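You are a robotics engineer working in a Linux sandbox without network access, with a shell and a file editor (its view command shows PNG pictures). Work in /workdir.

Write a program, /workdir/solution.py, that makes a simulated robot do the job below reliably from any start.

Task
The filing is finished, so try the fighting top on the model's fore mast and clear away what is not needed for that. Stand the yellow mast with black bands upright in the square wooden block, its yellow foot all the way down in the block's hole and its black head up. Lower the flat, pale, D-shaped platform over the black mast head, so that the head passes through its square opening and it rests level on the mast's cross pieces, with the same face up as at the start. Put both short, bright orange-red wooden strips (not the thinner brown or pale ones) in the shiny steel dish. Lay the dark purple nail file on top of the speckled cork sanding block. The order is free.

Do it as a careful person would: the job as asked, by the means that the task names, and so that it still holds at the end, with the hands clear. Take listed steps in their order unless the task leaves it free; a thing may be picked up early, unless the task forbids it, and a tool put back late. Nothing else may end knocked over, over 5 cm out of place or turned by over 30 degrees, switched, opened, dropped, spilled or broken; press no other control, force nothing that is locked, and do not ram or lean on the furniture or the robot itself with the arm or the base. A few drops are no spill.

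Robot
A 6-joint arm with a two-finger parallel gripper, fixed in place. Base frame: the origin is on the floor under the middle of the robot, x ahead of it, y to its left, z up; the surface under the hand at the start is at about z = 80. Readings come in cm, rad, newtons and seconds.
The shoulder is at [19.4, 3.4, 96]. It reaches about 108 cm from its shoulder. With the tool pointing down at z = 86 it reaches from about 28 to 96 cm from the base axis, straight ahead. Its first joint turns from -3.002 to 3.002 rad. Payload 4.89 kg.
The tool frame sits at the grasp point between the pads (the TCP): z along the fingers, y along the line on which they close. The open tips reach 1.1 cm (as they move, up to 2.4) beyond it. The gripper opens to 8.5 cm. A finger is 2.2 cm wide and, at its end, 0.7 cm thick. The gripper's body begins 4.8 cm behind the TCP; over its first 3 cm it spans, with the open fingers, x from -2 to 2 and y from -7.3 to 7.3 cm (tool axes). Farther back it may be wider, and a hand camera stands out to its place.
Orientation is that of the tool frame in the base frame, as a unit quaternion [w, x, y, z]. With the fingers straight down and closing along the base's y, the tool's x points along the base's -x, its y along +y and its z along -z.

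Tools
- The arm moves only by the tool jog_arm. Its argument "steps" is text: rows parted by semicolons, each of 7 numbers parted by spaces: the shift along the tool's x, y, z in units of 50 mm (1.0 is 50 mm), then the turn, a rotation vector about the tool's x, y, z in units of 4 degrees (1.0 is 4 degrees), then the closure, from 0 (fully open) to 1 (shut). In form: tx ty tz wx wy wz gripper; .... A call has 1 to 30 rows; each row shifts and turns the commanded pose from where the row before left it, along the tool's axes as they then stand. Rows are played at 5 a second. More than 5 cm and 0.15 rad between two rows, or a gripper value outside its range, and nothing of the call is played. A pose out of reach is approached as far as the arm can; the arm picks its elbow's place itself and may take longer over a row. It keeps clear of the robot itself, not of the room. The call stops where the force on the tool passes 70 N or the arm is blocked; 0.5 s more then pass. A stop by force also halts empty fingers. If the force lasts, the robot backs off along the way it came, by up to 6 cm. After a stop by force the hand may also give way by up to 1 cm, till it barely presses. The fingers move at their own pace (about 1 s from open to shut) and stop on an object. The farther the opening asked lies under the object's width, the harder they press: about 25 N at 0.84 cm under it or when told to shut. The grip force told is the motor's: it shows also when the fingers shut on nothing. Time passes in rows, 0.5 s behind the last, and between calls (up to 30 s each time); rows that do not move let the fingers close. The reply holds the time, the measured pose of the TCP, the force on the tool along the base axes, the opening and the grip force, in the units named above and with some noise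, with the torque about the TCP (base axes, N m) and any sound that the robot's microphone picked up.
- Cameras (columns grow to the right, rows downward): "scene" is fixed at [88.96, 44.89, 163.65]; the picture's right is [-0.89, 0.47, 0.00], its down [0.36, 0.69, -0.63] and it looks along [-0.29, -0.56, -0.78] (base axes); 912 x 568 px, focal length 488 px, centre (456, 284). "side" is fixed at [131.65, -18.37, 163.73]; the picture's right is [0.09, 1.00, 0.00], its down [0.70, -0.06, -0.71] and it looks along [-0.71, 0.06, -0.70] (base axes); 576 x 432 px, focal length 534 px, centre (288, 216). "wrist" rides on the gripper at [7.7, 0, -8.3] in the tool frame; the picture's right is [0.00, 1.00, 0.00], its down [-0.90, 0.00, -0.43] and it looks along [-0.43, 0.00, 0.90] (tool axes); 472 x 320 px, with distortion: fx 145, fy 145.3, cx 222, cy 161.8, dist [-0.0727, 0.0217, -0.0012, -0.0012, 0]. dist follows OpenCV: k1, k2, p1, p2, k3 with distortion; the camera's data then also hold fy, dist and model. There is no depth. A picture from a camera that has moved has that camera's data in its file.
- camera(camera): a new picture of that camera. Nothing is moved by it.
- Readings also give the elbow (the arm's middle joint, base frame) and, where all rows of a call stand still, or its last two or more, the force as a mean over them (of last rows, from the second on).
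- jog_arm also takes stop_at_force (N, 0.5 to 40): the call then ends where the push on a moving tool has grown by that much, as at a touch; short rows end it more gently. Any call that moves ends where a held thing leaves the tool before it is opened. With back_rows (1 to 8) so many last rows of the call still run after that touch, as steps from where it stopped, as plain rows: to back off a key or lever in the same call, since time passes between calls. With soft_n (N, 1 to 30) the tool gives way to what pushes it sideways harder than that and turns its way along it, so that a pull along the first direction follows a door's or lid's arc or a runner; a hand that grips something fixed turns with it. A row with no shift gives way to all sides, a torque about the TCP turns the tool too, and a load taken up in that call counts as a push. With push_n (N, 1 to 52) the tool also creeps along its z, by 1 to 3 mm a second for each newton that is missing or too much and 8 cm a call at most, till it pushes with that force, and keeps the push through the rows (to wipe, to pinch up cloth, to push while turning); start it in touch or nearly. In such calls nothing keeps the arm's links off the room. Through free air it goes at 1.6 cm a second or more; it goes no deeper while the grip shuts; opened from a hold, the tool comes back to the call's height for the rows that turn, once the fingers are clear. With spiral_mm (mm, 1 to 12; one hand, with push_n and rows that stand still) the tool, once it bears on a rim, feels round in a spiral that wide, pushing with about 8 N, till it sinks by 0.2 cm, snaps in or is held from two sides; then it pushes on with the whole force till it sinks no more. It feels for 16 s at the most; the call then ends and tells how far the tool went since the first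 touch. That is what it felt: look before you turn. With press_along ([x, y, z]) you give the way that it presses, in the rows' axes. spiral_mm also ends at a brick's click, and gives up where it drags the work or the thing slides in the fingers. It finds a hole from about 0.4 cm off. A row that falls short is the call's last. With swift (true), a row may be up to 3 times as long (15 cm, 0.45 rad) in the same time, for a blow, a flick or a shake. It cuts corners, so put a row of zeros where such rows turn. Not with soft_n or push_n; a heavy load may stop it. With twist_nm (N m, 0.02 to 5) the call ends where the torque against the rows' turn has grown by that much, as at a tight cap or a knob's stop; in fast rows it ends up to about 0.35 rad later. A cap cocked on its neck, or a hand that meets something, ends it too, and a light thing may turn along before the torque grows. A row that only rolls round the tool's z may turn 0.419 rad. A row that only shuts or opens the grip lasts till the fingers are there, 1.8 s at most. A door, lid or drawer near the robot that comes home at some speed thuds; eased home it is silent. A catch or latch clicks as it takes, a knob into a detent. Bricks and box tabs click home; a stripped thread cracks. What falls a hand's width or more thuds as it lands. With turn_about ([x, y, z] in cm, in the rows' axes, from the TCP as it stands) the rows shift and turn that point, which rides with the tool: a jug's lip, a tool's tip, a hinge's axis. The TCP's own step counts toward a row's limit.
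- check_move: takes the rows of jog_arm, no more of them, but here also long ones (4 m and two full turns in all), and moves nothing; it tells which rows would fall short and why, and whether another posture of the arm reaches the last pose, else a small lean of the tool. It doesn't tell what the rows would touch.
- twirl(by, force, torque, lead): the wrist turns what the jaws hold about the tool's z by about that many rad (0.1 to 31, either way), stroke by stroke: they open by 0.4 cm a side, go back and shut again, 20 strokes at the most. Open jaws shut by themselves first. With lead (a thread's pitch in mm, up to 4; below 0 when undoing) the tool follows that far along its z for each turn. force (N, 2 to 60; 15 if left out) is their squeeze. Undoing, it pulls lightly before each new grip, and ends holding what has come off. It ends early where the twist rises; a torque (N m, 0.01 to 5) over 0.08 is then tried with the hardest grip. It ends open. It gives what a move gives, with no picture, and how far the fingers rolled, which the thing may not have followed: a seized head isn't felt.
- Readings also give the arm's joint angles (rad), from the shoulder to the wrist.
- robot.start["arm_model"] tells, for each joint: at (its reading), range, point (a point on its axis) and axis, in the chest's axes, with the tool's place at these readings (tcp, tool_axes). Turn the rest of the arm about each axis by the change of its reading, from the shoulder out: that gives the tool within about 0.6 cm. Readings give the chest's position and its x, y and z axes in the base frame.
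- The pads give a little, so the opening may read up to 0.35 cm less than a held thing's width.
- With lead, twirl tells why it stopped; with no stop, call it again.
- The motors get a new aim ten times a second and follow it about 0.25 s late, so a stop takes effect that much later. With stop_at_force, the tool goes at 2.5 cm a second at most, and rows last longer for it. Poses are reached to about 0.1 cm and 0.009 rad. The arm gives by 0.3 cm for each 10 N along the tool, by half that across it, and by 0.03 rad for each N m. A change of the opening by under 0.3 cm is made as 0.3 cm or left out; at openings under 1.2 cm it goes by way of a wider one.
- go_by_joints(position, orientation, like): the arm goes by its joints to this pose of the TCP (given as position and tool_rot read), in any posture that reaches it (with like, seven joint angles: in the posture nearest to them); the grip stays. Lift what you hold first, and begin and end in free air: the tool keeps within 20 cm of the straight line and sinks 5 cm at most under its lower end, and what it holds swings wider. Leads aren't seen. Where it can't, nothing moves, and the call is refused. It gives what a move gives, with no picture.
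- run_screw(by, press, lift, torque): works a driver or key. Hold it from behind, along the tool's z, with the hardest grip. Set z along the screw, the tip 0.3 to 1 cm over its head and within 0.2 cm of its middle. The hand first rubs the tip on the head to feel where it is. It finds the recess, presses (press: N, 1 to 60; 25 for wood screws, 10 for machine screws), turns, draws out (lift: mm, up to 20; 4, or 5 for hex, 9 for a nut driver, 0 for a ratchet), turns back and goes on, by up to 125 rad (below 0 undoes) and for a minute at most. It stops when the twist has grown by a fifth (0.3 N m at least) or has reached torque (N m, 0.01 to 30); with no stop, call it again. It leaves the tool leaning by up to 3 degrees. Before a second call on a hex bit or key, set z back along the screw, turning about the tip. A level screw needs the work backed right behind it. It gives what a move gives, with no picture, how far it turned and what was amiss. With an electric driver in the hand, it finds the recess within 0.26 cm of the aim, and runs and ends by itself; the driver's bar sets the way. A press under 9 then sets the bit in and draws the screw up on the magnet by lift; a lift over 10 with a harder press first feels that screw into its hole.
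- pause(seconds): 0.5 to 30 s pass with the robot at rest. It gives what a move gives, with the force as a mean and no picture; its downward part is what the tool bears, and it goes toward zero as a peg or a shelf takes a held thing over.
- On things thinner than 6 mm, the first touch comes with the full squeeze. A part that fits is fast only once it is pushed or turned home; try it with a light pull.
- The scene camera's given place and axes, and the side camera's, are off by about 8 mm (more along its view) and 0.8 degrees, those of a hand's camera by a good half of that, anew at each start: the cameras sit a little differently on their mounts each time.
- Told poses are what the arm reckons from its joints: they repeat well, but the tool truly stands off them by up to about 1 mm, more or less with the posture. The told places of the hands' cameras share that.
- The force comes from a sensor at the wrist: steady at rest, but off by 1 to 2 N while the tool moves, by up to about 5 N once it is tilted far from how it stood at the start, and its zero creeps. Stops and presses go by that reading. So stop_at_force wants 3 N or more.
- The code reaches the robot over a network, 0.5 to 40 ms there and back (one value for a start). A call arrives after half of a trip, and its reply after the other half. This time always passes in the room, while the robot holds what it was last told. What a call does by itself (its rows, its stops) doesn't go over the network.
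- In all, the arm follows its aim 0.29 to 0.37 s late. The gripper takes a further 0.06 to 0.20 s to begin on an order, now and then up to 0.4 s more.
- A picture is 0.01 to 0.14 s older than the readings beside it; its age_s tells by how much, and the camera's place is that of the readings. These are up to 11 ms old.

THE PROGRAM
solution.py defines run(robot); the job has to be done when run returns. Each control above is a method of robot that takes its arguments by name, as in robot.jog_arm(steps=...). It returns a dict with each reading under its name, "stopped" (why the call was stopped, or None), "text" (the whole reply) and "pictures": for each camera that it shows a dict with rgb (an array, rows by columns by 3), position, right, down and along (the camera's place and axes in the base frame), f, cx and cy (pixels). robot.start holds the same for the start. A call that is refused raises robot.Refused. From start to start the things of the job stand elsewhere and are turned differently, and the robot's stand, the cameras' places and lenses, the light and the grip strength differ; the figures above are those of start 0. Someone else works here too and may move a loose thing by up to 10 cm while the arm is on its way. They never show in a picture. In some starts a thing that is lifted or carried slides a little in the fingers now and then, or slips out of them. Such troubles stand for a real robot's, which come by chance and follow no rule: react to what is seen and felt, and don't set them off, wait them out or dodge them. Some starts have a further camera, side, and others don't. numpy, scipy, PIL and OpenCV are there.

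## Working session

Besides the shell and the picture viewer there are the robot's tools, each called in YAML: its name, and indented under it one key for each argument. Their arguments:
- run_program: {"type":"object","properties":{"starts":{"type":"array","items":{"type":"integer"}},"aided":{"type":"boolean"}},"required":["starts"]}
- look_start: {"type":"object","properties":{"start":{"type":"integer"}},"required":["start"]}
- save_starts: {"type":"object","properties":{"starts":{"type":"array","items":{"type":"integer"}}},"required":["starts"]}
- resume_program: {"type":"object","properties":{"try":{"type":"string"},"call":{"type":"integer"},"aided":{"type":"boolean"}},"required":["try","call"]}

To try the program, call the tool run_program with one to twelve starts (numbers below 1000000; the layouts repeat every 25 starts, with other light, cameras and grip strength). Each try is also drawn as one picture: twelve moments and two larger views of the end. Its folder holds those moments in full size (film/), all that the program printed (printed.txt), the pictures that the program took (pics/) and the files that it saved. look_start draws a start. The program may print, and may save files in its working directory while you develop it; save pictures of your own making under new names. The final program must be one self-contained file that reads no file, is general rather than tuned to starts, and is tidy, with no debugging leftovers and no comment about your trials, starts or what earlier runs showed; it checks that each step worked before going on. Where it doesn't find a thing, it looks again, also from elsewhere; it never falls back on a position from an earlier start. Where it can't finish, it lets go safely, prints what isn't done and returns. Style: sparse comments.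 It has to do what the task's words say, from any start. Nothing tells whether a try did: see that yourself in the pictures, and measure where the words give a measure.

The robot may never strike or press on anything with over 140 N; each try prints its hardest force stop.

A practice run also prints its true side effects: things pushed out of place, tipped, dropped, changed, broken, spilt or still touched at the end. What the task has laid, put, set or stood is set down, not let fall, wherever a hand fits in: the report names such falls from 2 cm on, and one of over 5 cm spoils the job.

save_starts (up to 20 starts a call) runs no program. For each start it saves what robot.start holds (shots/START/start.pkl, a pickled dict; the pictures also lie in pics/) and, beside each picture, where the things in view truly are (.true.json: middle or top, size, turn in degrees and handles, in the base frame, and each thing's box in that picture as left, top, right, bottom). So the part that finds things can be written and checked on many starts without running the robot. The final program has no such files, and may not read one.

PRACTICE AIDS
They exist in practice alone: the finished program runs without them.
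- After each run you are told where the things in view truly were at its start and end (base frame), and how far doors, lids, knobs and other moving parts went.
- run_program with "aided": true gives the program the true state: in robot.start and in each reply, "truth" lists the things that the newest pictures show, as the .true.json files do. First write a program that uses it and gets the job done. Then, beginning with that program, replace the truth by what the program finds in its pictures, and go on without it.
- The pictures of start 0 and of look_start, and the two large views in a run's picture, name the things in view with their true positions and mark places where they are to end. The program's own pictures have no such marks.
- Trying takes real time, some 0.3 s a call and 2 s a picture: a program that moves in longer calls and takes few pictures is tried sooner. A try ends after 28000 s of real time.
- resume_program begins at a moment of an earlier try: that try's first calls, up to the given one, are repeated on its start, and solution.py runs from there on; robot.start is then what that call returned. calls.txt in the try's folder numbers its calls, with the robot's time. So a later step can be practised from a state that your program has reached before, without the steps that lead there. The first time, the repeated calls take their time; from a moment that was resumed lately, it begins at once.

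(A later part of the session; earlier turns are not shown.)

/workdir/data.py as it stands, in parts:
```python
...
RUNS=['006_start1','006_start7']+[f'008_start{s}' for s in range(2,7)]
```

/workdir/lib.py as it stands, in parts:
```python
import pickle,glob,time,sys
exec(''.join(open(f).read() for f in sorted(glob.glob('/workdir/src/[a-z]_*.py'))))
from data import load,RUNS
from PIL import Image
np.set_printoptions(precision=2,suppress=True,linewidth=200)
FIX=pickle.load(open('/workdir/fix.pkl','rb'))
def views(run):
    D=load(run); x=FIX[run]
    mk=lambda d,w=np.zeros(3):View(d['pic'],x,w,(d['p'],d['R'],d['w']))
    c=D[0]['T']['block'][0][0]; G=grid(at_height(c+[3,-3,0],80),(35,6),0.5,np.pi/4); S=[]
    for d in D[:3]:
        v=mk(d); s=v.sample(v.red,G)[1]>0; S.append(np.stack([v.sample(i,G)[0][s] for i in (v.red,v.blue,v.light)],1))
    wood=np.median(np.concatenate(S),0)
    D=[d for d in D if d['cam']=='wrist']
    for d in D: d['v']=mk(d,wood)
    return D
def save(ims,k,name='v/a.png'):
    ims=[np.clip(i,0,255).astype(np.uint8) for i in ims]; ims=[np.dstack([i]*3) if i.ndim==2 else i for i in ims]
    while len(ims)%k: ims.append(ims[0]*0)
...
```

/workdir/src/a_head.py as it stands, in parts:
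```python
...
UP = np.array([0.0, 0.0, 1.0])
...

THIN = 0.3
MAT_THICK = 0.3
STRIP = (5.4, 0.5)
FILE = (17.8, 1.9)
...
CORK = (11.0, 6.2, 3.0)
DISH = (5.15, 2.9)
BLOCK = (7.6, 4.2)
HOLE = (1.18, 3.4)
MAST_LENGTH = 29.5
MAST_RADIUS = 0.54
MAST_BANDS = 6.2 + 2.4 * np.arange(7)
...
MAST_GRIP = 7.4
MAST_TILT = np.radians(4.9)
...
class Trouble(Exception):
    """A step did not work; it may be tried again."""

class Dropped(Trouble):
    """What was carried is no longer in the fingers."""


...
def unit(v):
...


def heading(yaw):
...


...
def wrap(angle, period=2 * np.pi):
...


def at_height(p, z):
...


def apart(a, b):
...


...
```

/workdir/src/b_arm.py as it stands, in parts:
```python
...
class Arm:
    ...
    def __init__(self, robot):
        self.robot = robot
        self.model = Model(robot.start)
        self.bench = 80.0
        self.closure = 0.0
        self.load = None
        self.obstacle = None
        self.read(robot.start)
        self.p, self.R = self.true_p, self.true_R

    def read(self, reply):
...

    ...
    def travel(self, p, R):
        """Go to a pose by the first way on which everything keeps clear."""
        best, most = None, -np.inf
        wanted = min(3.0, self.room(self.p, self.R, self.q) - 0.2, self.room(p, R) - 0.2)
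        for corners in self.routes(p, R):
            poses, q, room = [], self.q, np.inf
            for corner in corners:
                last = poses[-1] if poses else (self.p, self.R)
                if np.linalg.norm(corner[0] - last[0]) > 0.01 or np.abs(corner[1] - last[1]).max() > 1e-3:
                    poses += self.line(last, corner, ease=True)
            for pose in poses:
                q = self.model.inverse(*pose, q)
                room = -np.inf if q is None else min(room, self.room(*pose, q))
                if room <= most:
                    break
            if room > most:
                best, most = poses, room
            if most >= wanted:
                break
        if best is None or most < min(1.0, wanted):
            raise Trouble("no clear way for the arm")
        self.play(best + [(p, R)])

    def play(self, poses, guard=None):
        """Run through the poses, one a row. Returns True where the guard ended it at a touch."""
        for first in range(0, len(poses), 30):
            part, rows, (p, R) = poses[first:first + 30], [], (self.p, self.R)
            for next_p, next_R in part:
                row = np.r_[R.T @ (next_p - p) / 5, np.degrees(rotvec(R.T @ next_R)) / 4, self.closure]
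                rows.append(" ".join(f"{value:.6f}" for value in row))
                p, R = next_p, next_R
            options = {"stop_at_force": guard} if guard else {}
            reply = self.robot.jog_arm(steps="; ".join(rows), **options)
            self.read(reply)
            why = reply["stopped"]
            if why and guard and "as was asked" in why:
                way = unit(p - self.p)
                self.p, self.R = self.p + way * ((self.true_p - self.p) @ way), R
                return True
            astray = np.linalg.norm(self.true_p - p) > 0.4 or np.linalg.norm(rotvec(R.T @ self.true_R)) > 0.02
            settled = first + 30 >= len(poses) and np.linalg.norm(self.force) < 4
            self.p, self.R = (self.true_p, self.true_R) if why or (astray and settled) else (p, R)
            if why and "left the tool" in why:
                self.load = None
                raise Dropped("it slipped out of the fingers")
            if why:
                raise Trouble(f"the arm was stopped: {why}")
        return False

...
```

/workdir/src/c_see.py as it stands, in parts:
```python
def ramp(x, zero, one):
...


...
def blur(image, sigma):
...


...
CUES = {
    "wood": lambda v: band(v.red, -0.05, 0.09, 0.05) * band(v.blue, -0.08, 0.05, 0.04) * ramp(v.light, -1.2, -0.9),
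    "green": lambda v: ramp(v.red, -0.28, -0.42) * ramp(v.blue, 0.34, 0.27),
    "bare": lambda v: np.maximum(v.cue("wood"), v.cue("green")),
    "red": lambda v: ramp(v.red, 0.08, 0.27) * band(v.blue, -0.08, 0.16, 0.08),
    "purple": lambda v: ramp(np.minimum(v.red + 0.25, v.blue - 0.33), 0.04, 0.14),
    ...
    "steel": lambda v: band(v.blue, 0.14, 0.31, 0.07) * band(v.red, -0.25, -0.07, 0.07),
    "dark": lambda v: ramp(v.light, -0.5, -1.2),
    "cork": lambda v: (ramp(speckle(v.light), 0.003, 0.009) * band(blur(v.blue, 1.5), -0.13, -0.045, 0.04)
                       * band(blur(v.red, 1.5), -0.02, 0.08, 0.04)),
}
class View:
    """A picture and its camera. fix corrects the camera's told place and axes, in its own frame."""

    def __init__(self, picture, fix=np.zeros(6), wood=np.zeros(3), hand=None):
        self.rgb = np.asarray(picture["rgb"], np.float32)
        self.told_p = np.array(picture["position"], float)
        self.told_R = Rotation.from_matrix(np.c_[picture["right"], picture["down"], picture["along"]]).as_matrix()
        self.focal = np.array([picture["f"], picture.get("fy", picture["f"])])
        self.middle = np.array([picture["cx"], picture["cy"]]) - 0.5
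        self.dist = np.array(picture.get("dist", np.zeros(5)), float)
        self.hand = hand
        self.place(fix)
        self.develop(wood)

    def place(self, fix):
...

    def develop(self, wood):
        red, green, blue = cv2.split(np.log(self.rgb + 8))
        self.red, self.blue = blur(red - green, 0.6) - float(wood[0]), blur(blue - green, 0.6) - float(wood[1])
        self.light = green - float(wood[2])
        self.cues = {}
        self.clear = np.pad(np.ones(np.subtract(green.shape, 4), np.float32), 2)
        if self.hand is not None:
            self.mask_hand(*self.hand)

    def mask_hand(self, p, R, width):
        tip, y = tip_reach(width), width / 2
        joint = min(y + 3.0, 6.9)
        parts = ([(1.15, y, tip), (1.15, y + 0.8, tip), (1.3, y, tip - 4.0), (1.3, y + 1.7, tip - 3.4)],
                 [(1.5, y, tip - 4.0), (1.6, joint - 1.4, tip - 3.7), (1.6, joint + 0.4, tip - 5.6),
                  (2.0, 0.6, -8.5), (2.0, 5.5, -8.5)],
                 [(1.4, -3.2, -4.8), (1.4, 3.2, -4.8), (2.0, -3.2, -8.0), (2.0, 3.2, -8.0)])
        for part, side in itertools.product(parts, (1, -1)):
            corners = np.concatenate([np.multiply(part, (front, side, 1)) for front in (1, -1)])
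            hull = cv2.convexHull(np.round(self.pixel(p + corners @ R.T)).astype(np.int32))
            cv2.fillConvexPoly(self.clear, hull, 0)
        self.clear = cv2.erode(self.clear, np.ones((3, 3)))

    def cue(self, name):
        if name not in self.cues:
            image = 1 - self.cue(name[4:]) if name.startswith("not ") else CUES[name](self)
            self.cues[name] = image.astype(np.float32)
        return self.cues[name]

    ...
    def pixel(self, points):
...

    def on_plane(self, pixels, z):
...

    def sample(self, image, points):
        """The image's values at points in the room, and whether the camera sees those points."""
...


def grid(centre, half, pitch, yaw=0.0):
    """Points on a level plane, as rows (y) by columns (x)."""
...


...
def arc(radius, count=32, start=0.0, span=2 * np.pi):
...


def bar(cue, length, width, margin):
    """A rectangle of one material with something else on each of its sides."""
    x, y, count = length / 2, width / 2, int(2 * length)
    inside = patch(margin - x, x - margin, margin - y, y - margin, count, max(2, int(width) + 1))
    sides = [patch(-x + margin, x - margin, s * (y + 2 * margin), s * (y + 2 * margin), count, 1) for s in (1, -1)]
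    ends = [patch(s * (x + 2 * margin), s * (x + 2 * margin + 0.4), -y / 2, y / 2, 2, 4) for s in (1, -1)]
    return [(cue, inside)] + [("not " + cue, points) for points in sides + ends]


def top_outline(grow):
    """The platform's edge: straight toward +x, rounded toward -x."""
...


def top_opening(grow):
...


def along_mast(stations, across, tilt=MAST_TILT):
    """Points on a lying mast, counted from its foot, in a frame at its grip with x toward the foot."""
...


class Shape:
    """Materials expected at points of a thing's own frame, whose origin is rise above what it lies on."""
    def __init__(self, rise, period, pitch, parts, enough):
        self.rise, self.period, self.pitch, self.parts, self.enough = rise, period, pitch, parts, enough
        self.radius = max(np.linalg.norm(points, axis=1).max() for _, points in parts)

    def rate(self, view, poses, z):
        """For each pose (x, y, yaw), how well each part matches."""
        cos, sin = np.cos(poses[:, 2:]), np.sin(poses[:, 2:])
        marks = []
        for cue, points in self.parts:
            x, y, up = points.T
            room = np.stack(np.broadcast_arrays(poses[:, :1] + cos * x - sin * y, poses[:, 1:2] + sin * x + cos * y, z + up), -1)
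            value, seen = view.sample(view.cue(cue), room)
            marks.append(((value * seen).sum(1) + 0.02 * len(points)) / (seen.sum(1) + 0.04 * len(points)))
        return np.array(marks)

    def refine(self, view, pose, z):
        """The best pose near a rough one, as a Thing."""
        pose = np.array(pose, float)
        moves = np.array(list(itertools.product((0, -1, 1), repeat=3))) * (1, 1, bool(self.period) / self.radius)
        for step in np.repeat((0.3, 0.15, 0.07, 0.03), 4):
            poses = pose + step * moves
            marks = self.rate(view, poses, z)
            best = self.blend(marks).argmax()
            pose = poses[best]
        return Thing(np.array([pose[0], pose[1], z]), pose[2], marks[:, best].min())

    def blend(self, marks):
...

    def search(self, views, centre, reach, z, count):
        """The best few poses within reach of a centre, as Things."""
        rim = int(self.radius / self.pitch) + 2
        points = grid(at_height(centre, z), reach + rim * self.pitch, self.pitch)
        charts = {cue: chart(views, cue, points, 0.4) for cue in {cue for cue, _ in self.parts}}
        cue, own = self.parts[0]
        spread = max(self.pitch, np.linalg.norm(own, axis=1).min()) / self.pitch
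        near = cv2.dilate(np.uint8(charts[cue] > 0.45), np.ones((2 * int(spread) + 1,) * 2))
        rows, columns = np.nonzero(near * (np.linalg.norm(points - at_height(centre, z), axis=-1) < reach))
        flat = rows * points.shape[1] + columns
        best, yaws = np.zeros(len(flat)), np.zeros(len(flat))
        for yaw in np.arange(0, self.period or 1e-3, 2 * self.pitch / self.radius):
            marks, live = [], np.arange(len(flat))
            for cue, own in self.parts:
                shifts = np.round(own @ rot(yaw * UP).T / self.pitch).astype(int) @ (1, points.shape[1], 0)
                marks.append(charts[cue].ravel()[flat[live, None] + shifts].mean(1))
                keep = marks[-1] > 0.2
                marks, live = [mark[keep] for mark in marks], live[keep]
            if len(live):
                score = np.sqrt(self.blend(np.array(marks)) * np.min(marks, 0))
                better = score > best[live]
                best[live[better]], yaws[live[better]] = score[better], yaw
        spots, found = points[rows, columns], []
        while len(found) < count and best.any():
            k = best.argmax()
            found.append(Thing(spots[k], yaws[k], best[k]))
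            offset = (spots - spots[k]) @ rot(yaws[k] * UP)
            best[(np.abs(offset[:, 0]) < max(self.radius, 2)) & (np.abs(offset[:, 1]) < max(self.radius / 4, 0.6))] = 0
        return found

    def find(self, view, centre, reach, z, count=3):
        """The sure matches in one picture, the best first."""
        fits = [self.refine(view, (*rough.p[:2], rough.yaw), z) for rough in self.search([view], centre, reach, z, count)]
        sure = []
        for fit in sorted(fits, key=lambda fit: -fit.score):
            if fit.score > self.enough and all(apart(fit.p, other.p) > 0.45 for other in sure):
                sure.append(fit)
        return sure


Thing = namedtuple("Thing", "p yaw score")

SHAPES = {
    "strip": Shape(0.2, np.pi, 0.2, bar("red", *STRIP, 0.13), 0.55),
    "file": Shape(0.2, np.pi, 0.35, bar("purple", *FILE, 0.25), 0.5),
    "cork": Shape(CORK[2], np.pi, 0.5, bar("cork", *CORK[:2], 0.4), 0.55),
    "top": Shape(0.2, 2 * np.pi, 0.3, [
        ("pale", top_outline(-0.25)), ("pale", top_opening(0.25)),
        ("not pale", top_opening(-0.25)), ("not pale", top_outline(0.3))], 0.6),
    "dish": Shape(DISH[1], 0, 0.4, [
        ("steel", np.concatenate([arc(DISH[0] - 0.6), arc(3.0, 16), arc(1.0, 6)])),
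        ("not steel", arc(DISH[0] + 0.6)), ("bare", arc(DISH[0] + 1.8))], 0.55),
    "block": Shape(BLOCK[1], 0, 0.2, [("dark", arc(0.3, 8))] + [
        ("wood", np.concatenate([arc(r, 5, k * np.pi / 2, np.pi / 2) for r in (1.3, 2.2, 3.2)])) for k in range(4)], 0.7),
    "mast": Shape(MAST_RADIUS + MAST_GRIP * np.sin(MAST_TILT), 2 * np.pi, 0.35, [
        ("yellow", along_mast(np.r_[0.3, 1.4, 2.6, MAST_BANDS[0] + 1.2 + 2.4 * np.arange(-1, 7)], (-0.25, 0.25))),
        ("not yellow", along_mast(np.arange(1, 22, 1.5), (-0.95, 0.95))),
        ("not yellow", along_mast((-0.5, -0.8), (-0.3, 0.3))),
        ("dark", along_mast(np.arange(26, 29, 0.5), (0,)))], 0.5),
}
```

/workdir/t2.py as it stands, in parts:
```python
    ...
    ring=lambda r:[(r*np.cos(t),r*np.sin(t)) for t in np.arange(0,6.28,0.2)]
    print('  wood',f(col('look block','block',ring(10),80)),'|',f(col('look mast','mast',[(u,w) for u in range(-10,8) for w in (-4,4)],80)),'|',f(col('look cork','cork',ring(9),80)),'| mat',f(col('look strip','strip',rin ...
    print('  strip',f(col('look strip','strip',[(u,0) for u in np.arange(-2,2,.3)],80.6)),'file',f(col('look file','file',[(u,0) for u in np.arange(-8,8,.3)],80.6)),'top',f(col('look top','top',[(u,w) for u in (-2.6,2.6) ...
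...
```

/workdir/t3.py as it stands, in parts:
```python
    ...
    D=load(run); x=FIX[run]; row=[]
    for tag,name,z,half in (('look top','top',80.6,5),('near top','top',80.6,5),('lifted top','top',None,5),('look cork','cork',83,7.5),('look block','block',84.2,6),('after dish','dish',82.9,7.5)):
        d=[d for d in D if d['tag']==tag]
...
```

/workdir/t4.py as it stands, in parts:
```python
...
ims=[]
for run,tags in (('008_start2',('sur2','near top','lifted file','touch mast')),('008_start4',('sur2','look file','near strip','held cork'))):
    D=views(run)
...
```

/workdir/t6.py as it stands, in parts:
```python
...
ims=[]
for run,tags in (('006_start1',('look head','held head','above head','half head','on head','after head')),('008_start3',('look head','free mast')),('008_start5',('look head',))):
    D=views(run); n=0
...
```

```bash
cd /workdir && python3 - <<'E'
s=open('src/c_see.py').read()
s=s.replace('''    "dark": lambda v: ramp(v.light, -0.5, -1.2),
''','''    "dark": lambda v: ramp(v.light, -0.5, -1.2),
    "black": lambda v: ramp(v.light, -0.25, -0.55) * ramp(v.blue, 0.08, 0.2) * ramp(v.red, -0.44, -0.34),
''')
s=s.replace('''    def __init__(self, picture, fix=np.zeros(6), wood=np.zeros(3), hand=None):''','''    def __init__(self, picture, fix=np.zeros(6), wood=WOOD, hand=None):''')
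s=s.replace('''        self.place(fix)
        self.develop(wood)
''','''        self.develop(fix, wood)
''').replace('''    def develop(self, wood):
''','''    def develop(self, fix, wood):
        self.place(fix)
        self.wood = wood
''')
s=s.replace('''            corners = np.concatenate([np.multiply(part, (front, side, 1)) for front in (1, -1)])
            hull = cv2.convexHull(np.round(self.pixel(p + corners @ R.T)).astype(np.int32))
            cv2.fillConvexPoly(self.clear, hull, 0)
        self.clear = cv2.erode(self.clear, np.ones((3, 3)))
''','''            self.hide(p + np.concatenate([np.multiply(part, (front, side, 1)) for front in (1, -1)]) @ R.T)

    def hide(self, corners):
        hull = cv2.convexHull(np.round(self.pixel(corners)).astype(np.int32))
        cv2.fillConvexPoly(self.clear, hull, 0)
        cv2.polylines(self.clear, [hull], True, 0, 2)
''')
s=s.replace('''            image = 1 - self.cue(name[4:]) if name.startswith("not ") else CUES[name](self)
''','''            how, _, rest = name.partition(" ")
            image = CUES[name](self) if not rest else 1 - self.cue(rest) if how == "not" else blur(self.cue(rest), 1.3)
''')
s=s.replace('''    def rate(self, view, poses, z):''','''    def rate(self, view, poses, z, how=""):''').replace("value, seen = view.sample(view.cue(cue), room)","value, seen = view.sample(view.cue(how + cue), room)")
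s=s.replace('''            marks = self.rate(view, poses, z)
            best = self.blend(marks).argmax()
            pose = poses[best]
        return Thing(np.array([pose[0], pose[1], z]), pose[2], marks[:, best].min())
''','''            pose = poses[self.blend(self.rate(view, poses, z, "soft ")).argmax()]
        return Thing(np.array([pose[0], pose[1], z]), pose[2], self.rate(view, pose[None], z).min())
''')
s=s.replace('''            best[(np.abs(offset[:, 0]) < max(self.radius, 2)) & (np.abs(offset[:, 1]) < max(self.radius / 4, 0.6))] = 0
''','''            best[np.all(np.abs(offset[:, :2]) < self.span, 1)] = 0
''')
s=s.replace('''for _, points in parts)

''','''for _, points in parts)
        self.span = np.abs(np.concatenate([points for _, points in parts]))[:, :2].max(0)

''',1)
s=s.replace('''        fits = [self.refine(view, (*rough.p[:2], rough.yaw), z) for rough in self.search([view], centre, reach, z, count)]
''','''        fits = [self.refine(view, (*rough.p[:2], rough.yaw + turn), z)
                for rough in self.search([view], centre, reach, z, count) for turn in np.arange(0, self.period or 1, np.pi)]
''')
a=s.index('SHAPES = {')
s=s[:a]+'''SHAPES = {
    "mat": Shape(0, np.pi, 1.0, bar("green", *MAT, 1.5, 3.0), 0.4),
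    "strip": Shape(0.2, np.pi, 0.2, bar("red", *STRIP, 0.13), 0.55),
    "file": Shape(0.2, np.pi, 0.35, bar("purple", *FILE, 0.15), 0.5),
    "cork": Shape(CORK[2], np.pi, 0.5, bar("cork", *CORK[:2], 0.25), 0.6),
    "top": Shape(0.2, 2 * np.pi, 0.3, [
        ("pale", top_outline(-0.2)), ("pale", top_opening(0.2)),
        ("not pale", top_opening(-0.2)), ("not pale", top_outline(0.2))], 0.55),
    "dish": Shape(DISH[1], 0, 0.4, [("steel", np.concatenate([arc(DISH[0] - 0.5), arc(3.0, 16), arc(1.0, 6)]))]
                  + [("not steel", arc(DISH[0] + 0.5, 6, k * np.pi / 3, np.pi / 3)) for k in range(6)]
                  + [("bare", arc(DISH[0] + 2.2))], 0.55),
    "block": Shape(BLOCK[1], 0, 0.2, [("dark", arc(0.35, 8))] + [
        ("wood", np.concatenate([arc(r, 5, k * np.pi / 2, np.pi / 2) for r in (1.3, 2.2, 3.2)])) for k in range(4)], 0.7),
    "mast": Shape(MAST_RADIUS + MAST_GRIP * np.sin(MAST_TILT), 2 * np.pi, 0.35, [
        ("yellow", along_mast(np.r_[0.4, 1.4, 2.6, MAST_BANDS[0] + 1.2 + 2.4 * np.arange(-1, 7)], (-0.3, 0.3))),
        ("not yellow", along_mast(np.arange(1, 22, 1.5), (-0.85, 0.85))),
        ("not yellow", along_mast((-0.5, -0.8), (-0.3, 0.3))),
        ("black", along_mast(np.arange(26, 29, 0.5), (-0.15, 0.15)))], 0.5),
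    "head": Shape(BLOCK[1] - HOLE[1] + MAST_LENGTH - 0.5, 0, 0.15, [
        ("black", arc(0.3, 8)), ("not black", arc(0.85, 16)), ("not black", arc(1.4, 16))], 0.6),
}


def patch_shifts(first, second, half, slack, least):
    """Where square patches of one chart lie in another: (row, column) and shift (x, y), in cells."""
    (a, a_seen), (b, b_seen) = first, second
    rim = half + slack
    for row, column in itertools.product(range(rim, len(a) - rim, half), repeat=2):
        small, large = (np.s_[row - r:row + r + 1, column - r:column + r + 1] for r in (half, rim))
        if not (a_seen[small].all() and b_seen[small].all()):
            continue
        match = cv2.matchTemplate(b[large], a[small], cv2.TM_CCOEFF_NORMED)
        _, peak, _, (x, y) = cv2.minMaxLoc(match)
        if peak < least or not (0 < x < 2 * slack and 0 < y < 2 * slack):
            continue
        m = match[y - 1:y + 2, x - 1:x + 2]
        skew = (m[0, 2] + m[2, 0] - m[0, 0] - m[2, 2]) / 4
        curve = np.array([[2 * peak - m[1, 0] - m[1, 2], skew], [skew, 2 * peak - m[0, 1] - m[2, 1]]])
        flat, sharp = np.linalg.eigvalsh(curve)
        if flat > 0.2 * sharp:
            slope = np.array([m[1, 2] - m[1, 0], m[2, 1] - m[0, 1]]) / 2
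            yield (row, column), np.subtract((x, y), slack) + np.linalg.solve(curve, slope)


def calibrate(views, centre):
    """The hand camera's error of place and aim, from making its pictures of the mat agree; and the misfit left."""
    fix, misfit = np.zeros(6), np.inf
    for lines, half, slack, pitch in ((0, 4, 2.0, 0.2), (0, 3, 0.8, 0.1), (1, 2, 0.35, 0.07), (1, 2, 0.25, 0.07)):
        points, charts = grid(centre, 24, pitch), []
        for view in views:
            view.develop(fix, view.wood)
            view.clear = cv2.erode(view.clear, np.ones((7, 7) if fix.any() else (21, 21)))
            image, seen = view.sample(view.light - blur(view.light, 3) if lines else view.red, points)
            seen = (seen > 0) & (np.linalg.norm(points - view.p, axis=-1) < (30 if lines else 45))
            if lines:
                seen &= view.sample(blur(view.red, 1), points)[0] < -0.33
            charts.append((image, seen))
        pairs = []
        for i, j in itertools.combinations(range(len(views)), 2):
            found = list(patch_shifts(charts[i], charts[j], int(half / pitch), int(slack / pitch), 0.5 if lines else 0.8))
            if found:
                here = np.array([points[cell] for cell, _ in found])
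                there = here + pitch * np.array([(*shift, 0) for _, shift in found])
                pairs.append((views[i], views[i].pixel(here), views[j], views[j].pixel(there)))
        if sum(len(pair[1]) for pair in pairs) < 12:
            return fix, np.inf

        def errors(trial):
            for view in views:
                view.place(trial)
            gaps = [(a.on_plane(at_a, centre[2]) - b.on_plane(at_b, centre[2]))[:, :2].ravel() for a, at_a, b, at_b in pairs]
            return np.concatenate(gaps + [0.05 * trial[:3], 3 * trial[3:]])

        fit = least_squares(errors, fix, loss="soft_l1", f_scale=0.04 if lines else 0.1, x_scale=[1] * 3 + [0.02] * 3)
        fix, misfit = fit.x, np.median(np.abs(fit.fun))
    return fix, misfit


def edge(view, points, normal, low, high, rising=True):
    """How far along the normal from a row of points the picture steps from dark to bright, and by how much."""
    offsets = np.arange(low - 0.25, high + 0.25, 0.01)
    where = np.moveaxis(view.pixel(points + offsets[:, None, None] * normal), -1, 0)[::-1]
    profile = map_coordinates(view.rgb[..., 1], where, order=3).mean(1)
    slope = gaussian_filter(profile, 4, order=1) * (1 if rising else -1)
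    peak = 25 + slope[25:-25].argmax()
    near = np.s_[peak - 25:peak + 26]
    weight = np.maximum(slope[near] - 0.35 * slope[peak], 1e-9)
    return np.average(offsets[near], weights=weight), slope[near].sum() / profile[near].max()


def row(middle, way, half, count=9):
    return middle + np.linspace(-half, half, count)[:, None] * way


def square_block(view, block):
    """The block with its yaw, from its clearest top edge, and with the middle of its hole, from the hole's edges."""
    yaws = np.radians(np.arange(0, 360, 1.5))
    sides = np.array([row(block.p + BLOCK[0] / 2 * heading(yaw), heading(yaw + np.pi / 2), 3.2, 17) for yaw in yaws])
    out = np.array([heading(yaw) for yaw in yaws])[:, None]
    step = view.sample(view.light, sides - 0.25 * out)[0] - view.sample(view.light, sides + 0.25 * out)[0]
    contrast = (np.abs(step.mean(1)) - step.std(1) / 2).clip(0).reshape(4, -1)
    best = contrast.sum(0).argmax()
    side = contrast[:, best].argmax() * contrast.shape[1] + best
    yaw, rising = yaws[side], step[side].mean() < 0
    for _ in range(2):
        out, along = heading(yaw), heading(yaw + np.pi / 2)
        right, left = (edge(view, row(block.p + BLOCK[0] / 2 * out + s * along, along, 1.2), out, -0.4, 0.4, rising)[0]
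                       for s in (-2.0, 2.0))
        yaw += np.arctan2(right - left, 4.0)
    p = block.p
    for way in [heading(yaw + k * np.pi / 2) for k in (0, 1, 0, 1)]:
        ahead, behind = (edge(view, row(p, np.cross(UP, way), 0.3), s * way, 0.25, 0.95)[0] for s in (1, -1))
        p = p + way * (ahead - behind) / 2
    return Thing(p, yaw, block.score)


def band_shift(view, foot, axis, bands=MAST_BANDS):
    """How far the mast's black bands stand toward the head from where they are expected, and how clear they are."""
    shifts = np.arange(-1.15, 1.15, 0.02)
    side = unit(np.cross(axis, view.p - foot))
    front = foot + MAST_RADIUS * np.cross(side, axis)
    stations = shifts[:, None, None, None] + np.reshape(bands, (-1, 1, 1)) + np.array([-0.4, 0, 0.4])[:, None]
    light = view.sample(view.light, front + stations[..., None] * axis + np.array([-0.15, 0.15])[:, None] * side)[0].mean(-1)
    depth = (np.minimum(light[..., 0], light[..., 2]) - light[..., 1]).clip(-0.1, 0.6).mean(1)
    depth = gaussian_filter(depth, 3)
    return shifts[depth.argmax()], depth.max()


def foot_on_block(view, guess, yaw, limit):
    """The middle of the mast's foot as it stands on the block, less than limit ahead of the guess."""
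    ahead, left = heading(yaw), heading(yaw + np.pi / 2)
    foot = guess
    for reach in (0.45, 0.25):
        face = row(foot + MAST_RADIUS * ahead + 1.2 * UP, UP, 0.5)
        (plus, _), (minus, _) = (edge(view, face, s * left, MAST_RADIUS - reach, MAST_RADIUS + reach) for s in (1, -1))
        foot = foot + left * (plus - minus) / 2
    front, contrast = edge(view, row(foot + MAST_RADIUS * ahead, left, 0.3), ahead, -2.0, limit)
    if contrast < 0.15 or not 0.9 < plus + minus < 1.45:
        raise Trouble("the mast's foot can't be made out")
    return foot + front * ahead
'''
s=s.replace('''def bar(cue, length, width, margin):''','''def bar(cue, length, width, margin, spacing=0.5):''').replace("count = length / 2, width / 2, int(2 * length)","count = length / 2, width / 2, int(length / spacing)").replace("max(2, int(width) + 1))","2 + int(width / spacing / 2))")
open('src/c_see.py','w').write(s)
s=open('src/a_head.py').read()
s=s.replace('''THIN = 0.3
MAT_THICK = 0.3
''','''BENCH = 80.0
WOOD = np.array([0.26, -0.33, 5.0])
MAT = (60.0, 45.0)
MAT_THICK = 0.3
''').replace('''class Dropped''','''class Blocked(Trouble):
    """The arm has no clear way to a pose, and has not moved."""


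class Dropped''')
open('src/a_head.py','w').write(s)
s=open('src/b_arm.py').read()
s=s.replace('raise Trouble("no clear way for the arm")','raise Blocked("no clear way for the arm")').replace("self.bench = 80.0","self.bench = BENCH")
s=s.replace('''        self.load = None
        self.obstacle = None''','''        self.load = None
        self.gripped = 0.0
        self.obstacle = None''')
s=s.replace('''            if why and guard and "as was asked" in why:''','''            lost = "left the tool" in (why or "") or self.width < 0.55 * self.gripped
            if why and guard and "as was asked" in why and not lost:''')
s=s.replace('''            if why and "left the tool" in why:
                self.load = None
''','''            if lost:
                self.load, self.gripped = None, 0.0
''')
s=s.replace('''        self.load = None
        self.play([(self.p, self.R)])''','''        self.load, self.gripped = None, 0.0
        self.play([(self.p, self.R)])''')
open('src/b_arm.py','w').write(s)
s=open('lib.py').read()
s=s.replace("mk=lambda d,w=np.zeros(3)","mk=lambda d,w=np.zeros(3)")
open('lib.py','w').write(s)
E
python3 t5.py file cork top dish mast | cut -c1-230
cat > t8.py <<'E'
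from lib import *
ims=[]
for run in RUNS:
    D=views(run); T=D[0]['T']; b=T['block'][0][0]
    t0=time.time(); fix,mis=calibrate([View(d['pic'],np.zeros(6),WOOD,(d['p'],d['R'],d['w'])) for d in D if d['tag'].startswith('cal')],at_height(b+[27.6,-5.7,0],80.3))
    print(run,'cal',fix[:3]-FIX[run][:3],np.degrees(fix[3:]-FIX[run][3:]),round(mis,4),round(time.time()-t0,1))
    last=None
    for d in D:
        v=d['v']
        if d['tag'] in('look block','up mast','touch mast') and d['tag']!=last:
            last=d['tag']; f=SHAPES['block'].find(v,b,12,84.2)
            if not f: print('  NONE',d['tag']); continue
            q=square_block(v,f[0]); ax=np.array([heading(np.radians(225)),heading(np.radians(315))])
            s=f"  {d['tag']} hole {ax@(q.p-b)} yaw {np.degrees(wrap(q.yaw-np.pi/4,np.pi/2)):.2f} s{q.score:.2f}"
            if d['tag']=='touch mast':
                g=d['p']+d['R']@[4.8,0,6.85]; ft=foot_on_block(v,at_height(g,84.2),np.radians(225),0.6); s+=f" foot-guess {ax@(ft-g)} => target in probe frame {ax@(q.p-b-(ft-g))} z {g[2]:.2f} bands {np.array(band_shift(v,ft,UP,MAST_BANDS[2:3]))}"
            print(s)
        if d['tag']=='free mast': print('  free',np.array(band_shift(v,at_height(q.p,80.8),UP,MAST_BANDS[:4])))
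        if d['tag']=='look mast' and d['tag']!=last:
            last=d['tag']; S=SHAPES['mast']; f=S.find(v,d['p'],14,80+S.rise)[0]; u=-heading(f.yaw)*np.cos(MAST_TILT)+UP*np.sin(MAST_TILT)
            print('  lying',np.array(band_shift(v,f.p-7.4*u,u)))
        if d['tag'] in('look head','held head') and apart(d['p'],b)>5 and d['tag']!=last:
            last=d['tag']; f=SHAPES['head'].find(v,b,10,80+SHAPES['head'].rise); print('  head',[(k.p[:2]-b[:2],round(k.score,2)) for k in f],'truth cross',d['T']['cross'][0][0][:2]-b[:2])
    if len(ims)<8: v=[d for d in D if d['tag']=='look file'][0]['v']; ims+=[v.rgb,v.cue('bare')*v.clear*255]
save(ims,4)
E
python3 t8.py
```

```text
===== file
_start1 0.2s survey *0.79 (78,-19)0.47 (83,-30)0.47 (78,-23)0.42 | [+0.04 -0.11 +0.5 s0.76] [-0.00 -0.13 +0.5 s0.89] 
_start7 0.2s survey *0.79 (85,-28)0.49 (77,-20)0.47 (83,-30)0.46 | [+0.13 +0.19 +0.1 s0.74] [+0.10 +0.20 +0.0 s0.90] 
_start2 0.4s survey *0.80 (77,-17)0.48 (81,-23)0.48 (82,-29)0.47 | [+0.06 -0.11 -0.0 s0.82][+4.79 -0.19 -6.0 s0.50] [-0.02 -0.08 +0.2 s0.92] 
_start3 0.3s survey *0.83 (82,-36)0.48 *0.48 (77,-24)0.47 | [+0.16 +0.12 +0.2 s0.80] [+0.14 +0.11 +0.2 s0.92] [+0.13 +0.07 +0.2 s0.82] [+0.11 +0.07 +0.2 s0.92] 
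_start4 0.4s survey *0.79 (73,-13)0.48 *0.48 (80,-27)0.46 | [-0.02 +0.02 +0.2 s0.74] [+0.00 +0.02 +0.2 s0.87] [-0.02 +0.05 +0.2 s0.73] [+0.01 +0.04 +0.2 s0.85] 
_start5 0.4s survey *0.81 (89,-23)0.48 (90,-29)0.47 (86,-25)0.46 | [+0.04 +0.14 +0.3 s0.73] [-0.04 +0.12 +0.4 s0.88] [+0.04 +0.12 +0.3 s0.73] [-0.02 +0.12 +0.4 s0.88] 
_start6 0.4s survey *0.79 *0.47 (74,-14)0.46 (77,-19)0.45 | [-0.04 +0.04 +0.0 s0.73][+4.02 +0.07 +5.3 s0.51] [-0.03 +0.02 +0.2 s0.86] [+0.43 +0.11 -1.5 s0.74] [+0.45 +0.01 -0.2 s0.64] 
===== cork
_start1 0.1s survey (80,7)0.76 (48,-30)0.49 (76,12)0.45 (84,7)0.45 | [-0.03 -0.46 +2.0 s0.85] 
_start7 0.1s survey (72,12)0.67 (78,12)0.64 (74,10)0.54 (79,16)0.48 | [-0.03 -0.15 +0.1 s0.83] 
_start2 0.2s survey *0.67 (25,-74)0.55 (88,4)0.49 (80,10)0.46 | [-0.11 +0.01 +0.3 s0.80] 
_start3 0.2s survey (80,10)0.62 (82,13)0.49 (78,6)0.48 (23,-82)0.42 | [-0.09 +0.01 -0.9 s0.90] 
_start4 0.2s survey *0.83 (25,-70)0.53 (86,8)0.46 (21,-71)0.46 | [+0.13 +0.20 -1.6 s0.78] 
_start5 0.2s survey (78,16)0.56 (30,-82)0.47 (35,-74)0.47 (84,20)0.46 | [-0.09 -0.27 -0.7 s0.93] 
_start6 0.2s survey *0.79 (25,-70)0.50 (80,16)0.46 (21,-72)0.43 | [-0.02 +0.47 -0.7 s0.92] 
===== top
_start1 0.9s survey *0.85 (16,-27)0.58 (12,-32)0.57 (33,-9)0.56 | [+0.04 -0.15 +0.1 s0.89] [+0.06 -0.10 -0.4 s0.90] 
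_start7 0.9s survey *0.80 (47,-20)0.57 (13,-29)0.56 (13,-26)0.55 | [-0.10 +0.04 -0.9 s0.89] [-0.08 +0.13 -0.9 s0.88] 
_start2 0.9s survey *0.83 (50,7)0.56 (34,-33)0.55 (45,7)0.55 | [+0.08 -0.09 +0.6 s0.84] [+0.04 +0.03 -1.3 s0.82] [+0.07 -0.00 -0.8 s0.92] [+0.02 +0.05 -1.0 s0.83] 
_start3 1.0s survey *0.82 (48,-79)0.56 (56,6)0.56 (17,-32)0.55 | [-0.12 +0.03 +0.0 s0.93] [-0.14 +0.10 -0.2 s0.82] [-0.12 +0.06 +1.1 s0.92] [-0.12 +0.18 +0.1 s0.85] 
_start4 0.9s survey *0.72 (96,3)0.60 (46,12)0.56 (32,-34)0.55 | [+0.04 -0.08 -0.3 s0.77] [+0.02 -0.06 -0.3 s0.76] [-0.01 -0.15 +0.6 s0.86] [-0.04 -0.08 -0.3 s0.79] 
_start5 1.0s survey *0.77 (57,4)0.57 (55,-72)0.57 (40,8)0.55 | [-0.16 -0.10 +0.6 s0.76] [-0.16 -0.02 +0.6 s0.87] [-0.09 -0.04 +0.7 s0.77] [-0.09 +0.09 +0.3 s0.85] 
_start6 0.9s survey *0.78 (30,-29)0.55 (32,-34)0.55 (119,-3)0.55 | 
===== dish
_start1 0.2s survey *0.89 (94,-1)0.56 (85,-20)0.56 (92,-21)0.56 | [-0.08 +0.09 +0.0 s0.92] 
_start7 0.2s survey *0.94 (85,-20)0.56 (94,-2)0.55 (93,-21)0.51 | [-0.11 -0.11 +0.0 s0.95] 
_start2 0.3s survey *0.78 (47,-0)0.58 (35,-1)0.58 (85,-20)0.55 | [-0.10 +0.06 -0.0 s0.83] 
_start3 0.3s survey *0.88 (36,-3)0.61 (48,-3)0.58 (85,-27)0.54 | [+0.06 +0.02 -0.0 s0.98] 
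_start4 0.3s survey (88,-21)0.64 (34,-0)0.59 (34,-53)0.54 (72,-25)0.53 | [-0.06 -0.05 +0.0 s0.77] 
_start5 0.3s survey *0.62 (36,0)0.58 (92,-20)0.55 (81,-27)0.53 | [+0.04 -0.04 -0.0 s0.93] 
_start6 0.3s survey *0.72 (88,-21)0.61 (35,-0)0.58 (33,-51)0.54 | [+0.11 +0.05 +0.0 s0.98] 
===== mast
_start1 0.4s survey (68,1)0.71 (68,2)0.61 *0.51 (99,-45)0.49 | [+0.14 +0.15 +0.2 s0.93][-2.56 +0.16 -178.5 s0.53] [+0.12 +0.15 +0.2 s0.93][-2.71 +0.16 -178.6 s0.53] 
_start7 0.4s survey (68,1)0.72 *0.57 (69,1)0.55 (102,-43)0.49 | [+0.47 +0.01 +0.0 s0.92] [+0.42 +0.02 -0.0 s0.92] 
_start2 0.6s survey *0.55 (26,-84)0.50 *0.49 (25,-84)0.47 | [+0.26 +0.04 -0.1 s0.92][-7.49 +0.17 +177.9 s0.54] [+0.24 +0.05 -0.1 s0.93][-7.51 +0.17 +177.9 s0.53] 
_start3 0.5s survey *0.65 *0.53 (102,-50)0.50 (84,10)0.49 | [+0.29 +0.03 +0.1 s0.93] [+0.35 +0.04 +0.1 s0.93] 
_start4 0.5s survey (23,-78)0.51 (21,-79)0.48 *0.48 (17,-77)0.48 | [+0.31 +0.14 +0.1 s0.91] [+0.32 +0.15 +0.0 s0.91] 
_start5 0.5s survey (75,1)0.77 *0.55 (77,2)0.51 (84,-68)0.47 | [+0.38 +0.07 +0.3 s0.92] [+0.41 +0.07 +0.3 s0.91][-0.23 +0.33 +1.3 s0.63] 
_start6 0.5s survey (22,-80)0.50 (18,-76)0.50 (19,-80)0.49 (65,5)0.48 | 
006_start1 cal [ 0.   -0.01  0.02] [-0.01 -0.    0.03] 0.0074 1.5
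  look block hole [ 0.02 -0.08] yaw -0.10 s0.97
  lying [0.19 0.51]
  up mast hole [ 0.09 -0.07] yaw -0.02 s0.98
  touch mast hole [ 0.12 -0.09] yaw -0.11 s0.72 foot-guess [ 0.16 -0.1 ] => target in probe frame [-0.04  0.01] z 84.03 bands [-0.13  0.57]
  free [-0.07  0.57]
  head [(array([-0.37,  0.19]), np.float32(0.98)), (array([-9.  , -3.22]), np.float32(0.69))] truth cross [-0.2  0.2]
  head [(array([-0.38,  0.23]), np.float32(0.96)), (array([-7.72,  2.67]), np.float32(0.62)), (array([-4.35,  6.22]), np.float32(0.62))] truth cross [-0.2  0.2]
006_start7 cal [-0. -0.  0.] [-0.01  0.01  0.01] 0.0093 1.5
  look block hole [-0.16  0.12] yaw -0.23 s0.95
  lying [0.29 0.46]
  up mast hole [0.   0.08] yaw -0.25 s0.98
  touch mast hole [-0.03  0.08] yaw -0.12 s0.85 foot-guess [ 0.04 -0.08] => target in probe frame [-0.08  0.16] z 84.17 bands [0.05 0.57]
008_start2 cal [-0.01 -0.   -0.02] [-0.01  0.02 -0.03] 0.0066 1.6
  look block hole [-0.   -0.02] yaw -0.23 s0.97
  lying [0.31 0.57]
  up mast hole [ 0.11 -0.04] yaw -0.27 s0.98
  touch mast hole [ 0.06 -0.09] yaw -0.37 s0.81 foot-guess [ 0.09 -0.15] => target in probe frame [-0.02  0.06] z 84.03 bands [-0.03  0.59]
  free [-0.07  0.59]
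  head [(array([ 0.08, -0.12]), np.float32(0.97)), (array([-7.87, -5.92]), np.float32(0.69))] truth cross [ 0.2 -0.1]
008_start3 cal [-0.01  0.01  0.  ] [ 0.02  0.02 -0.03] 0.0108 1.6
  look block hole [-0.08  0.02] yaw 0.02 s0.98
  lying [0.23 0.5 ]
  up mast hole [-0.    0.04] yaw -0.11 s0.98
  touch mast hole [-0.01  0.04] yaw -0.09 s0.79 foot-guess [ 0.12 -0.03] => target in probe frame [-0.13  0.07] z 84.28 bands [-0.05  0.56]
  free [-0.05  0.55]
  head [(array([-0.05,  0.15]), np.float32(0.98)), (array([-6.9 ,  2.59]), np.float32(0.6))] truth cross [-0.1  0.1]
008_start4 cal [0.02 0.04 0.  ] [ 0.1  -0.04 -0.02] 0.0119 1.6
  look block hole [ 0.02 -0.08] yaw -0.49 s0.96
  lying [0.23 0.48]
  up mast hole [ 0.02 -0.06] yaw 0.00 s0.98
  touch mast hole [ 0.05 -0.09] yaw -0.09 s0.81 foot-guess [ 0.09 -0.09] => target in probe frame [-0.04  0.  ] z 84.40 bands [-0.09  0.58]
  free [-0.07  0.57]
  head [(array([0.  , 0.27]), np.float32(0.98)), (array([-4.32,  5.59]), np.float32(0.61))] truth cross [0.  0.2]
008_start5 cal [ 0.01 -0.01 -0.  ] [-0.02 -0.02 -0.  ] 0.0103 1.7
  look block hole [-0.17 -0.03] yaw -0.23 s0.94
  lying [0.21 0.38]
  up mast hole [-0.03 -0.  ] yaw 0.03 s0.98
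  touch mast hole [-0.01  0.02] yaw 0.03 s0.76 foot-guess [-0.09  0.05] => target in probe frame [ 0.08 -0.02] z 84.23 bands [-0.03  0.54]
  free [-0.01  0.51]
  head [(array([-0.22,  0.  ]), np.float32(0.98)), (array([-6.48, -1.27]), np.float32(0.72)), (array([-8.93, -2.22]), np.float32(0.7))] truth cross [-0.2 -0.1]
008_start6 cal [ 0.01 -0.01 -0.03] [-0.03 -0.04  0.07] 0.0076 1.7
  look block hole [ 0.06 -0.04] yaw -0.36 s0.94
  lying [0.21 0.4 ]
```

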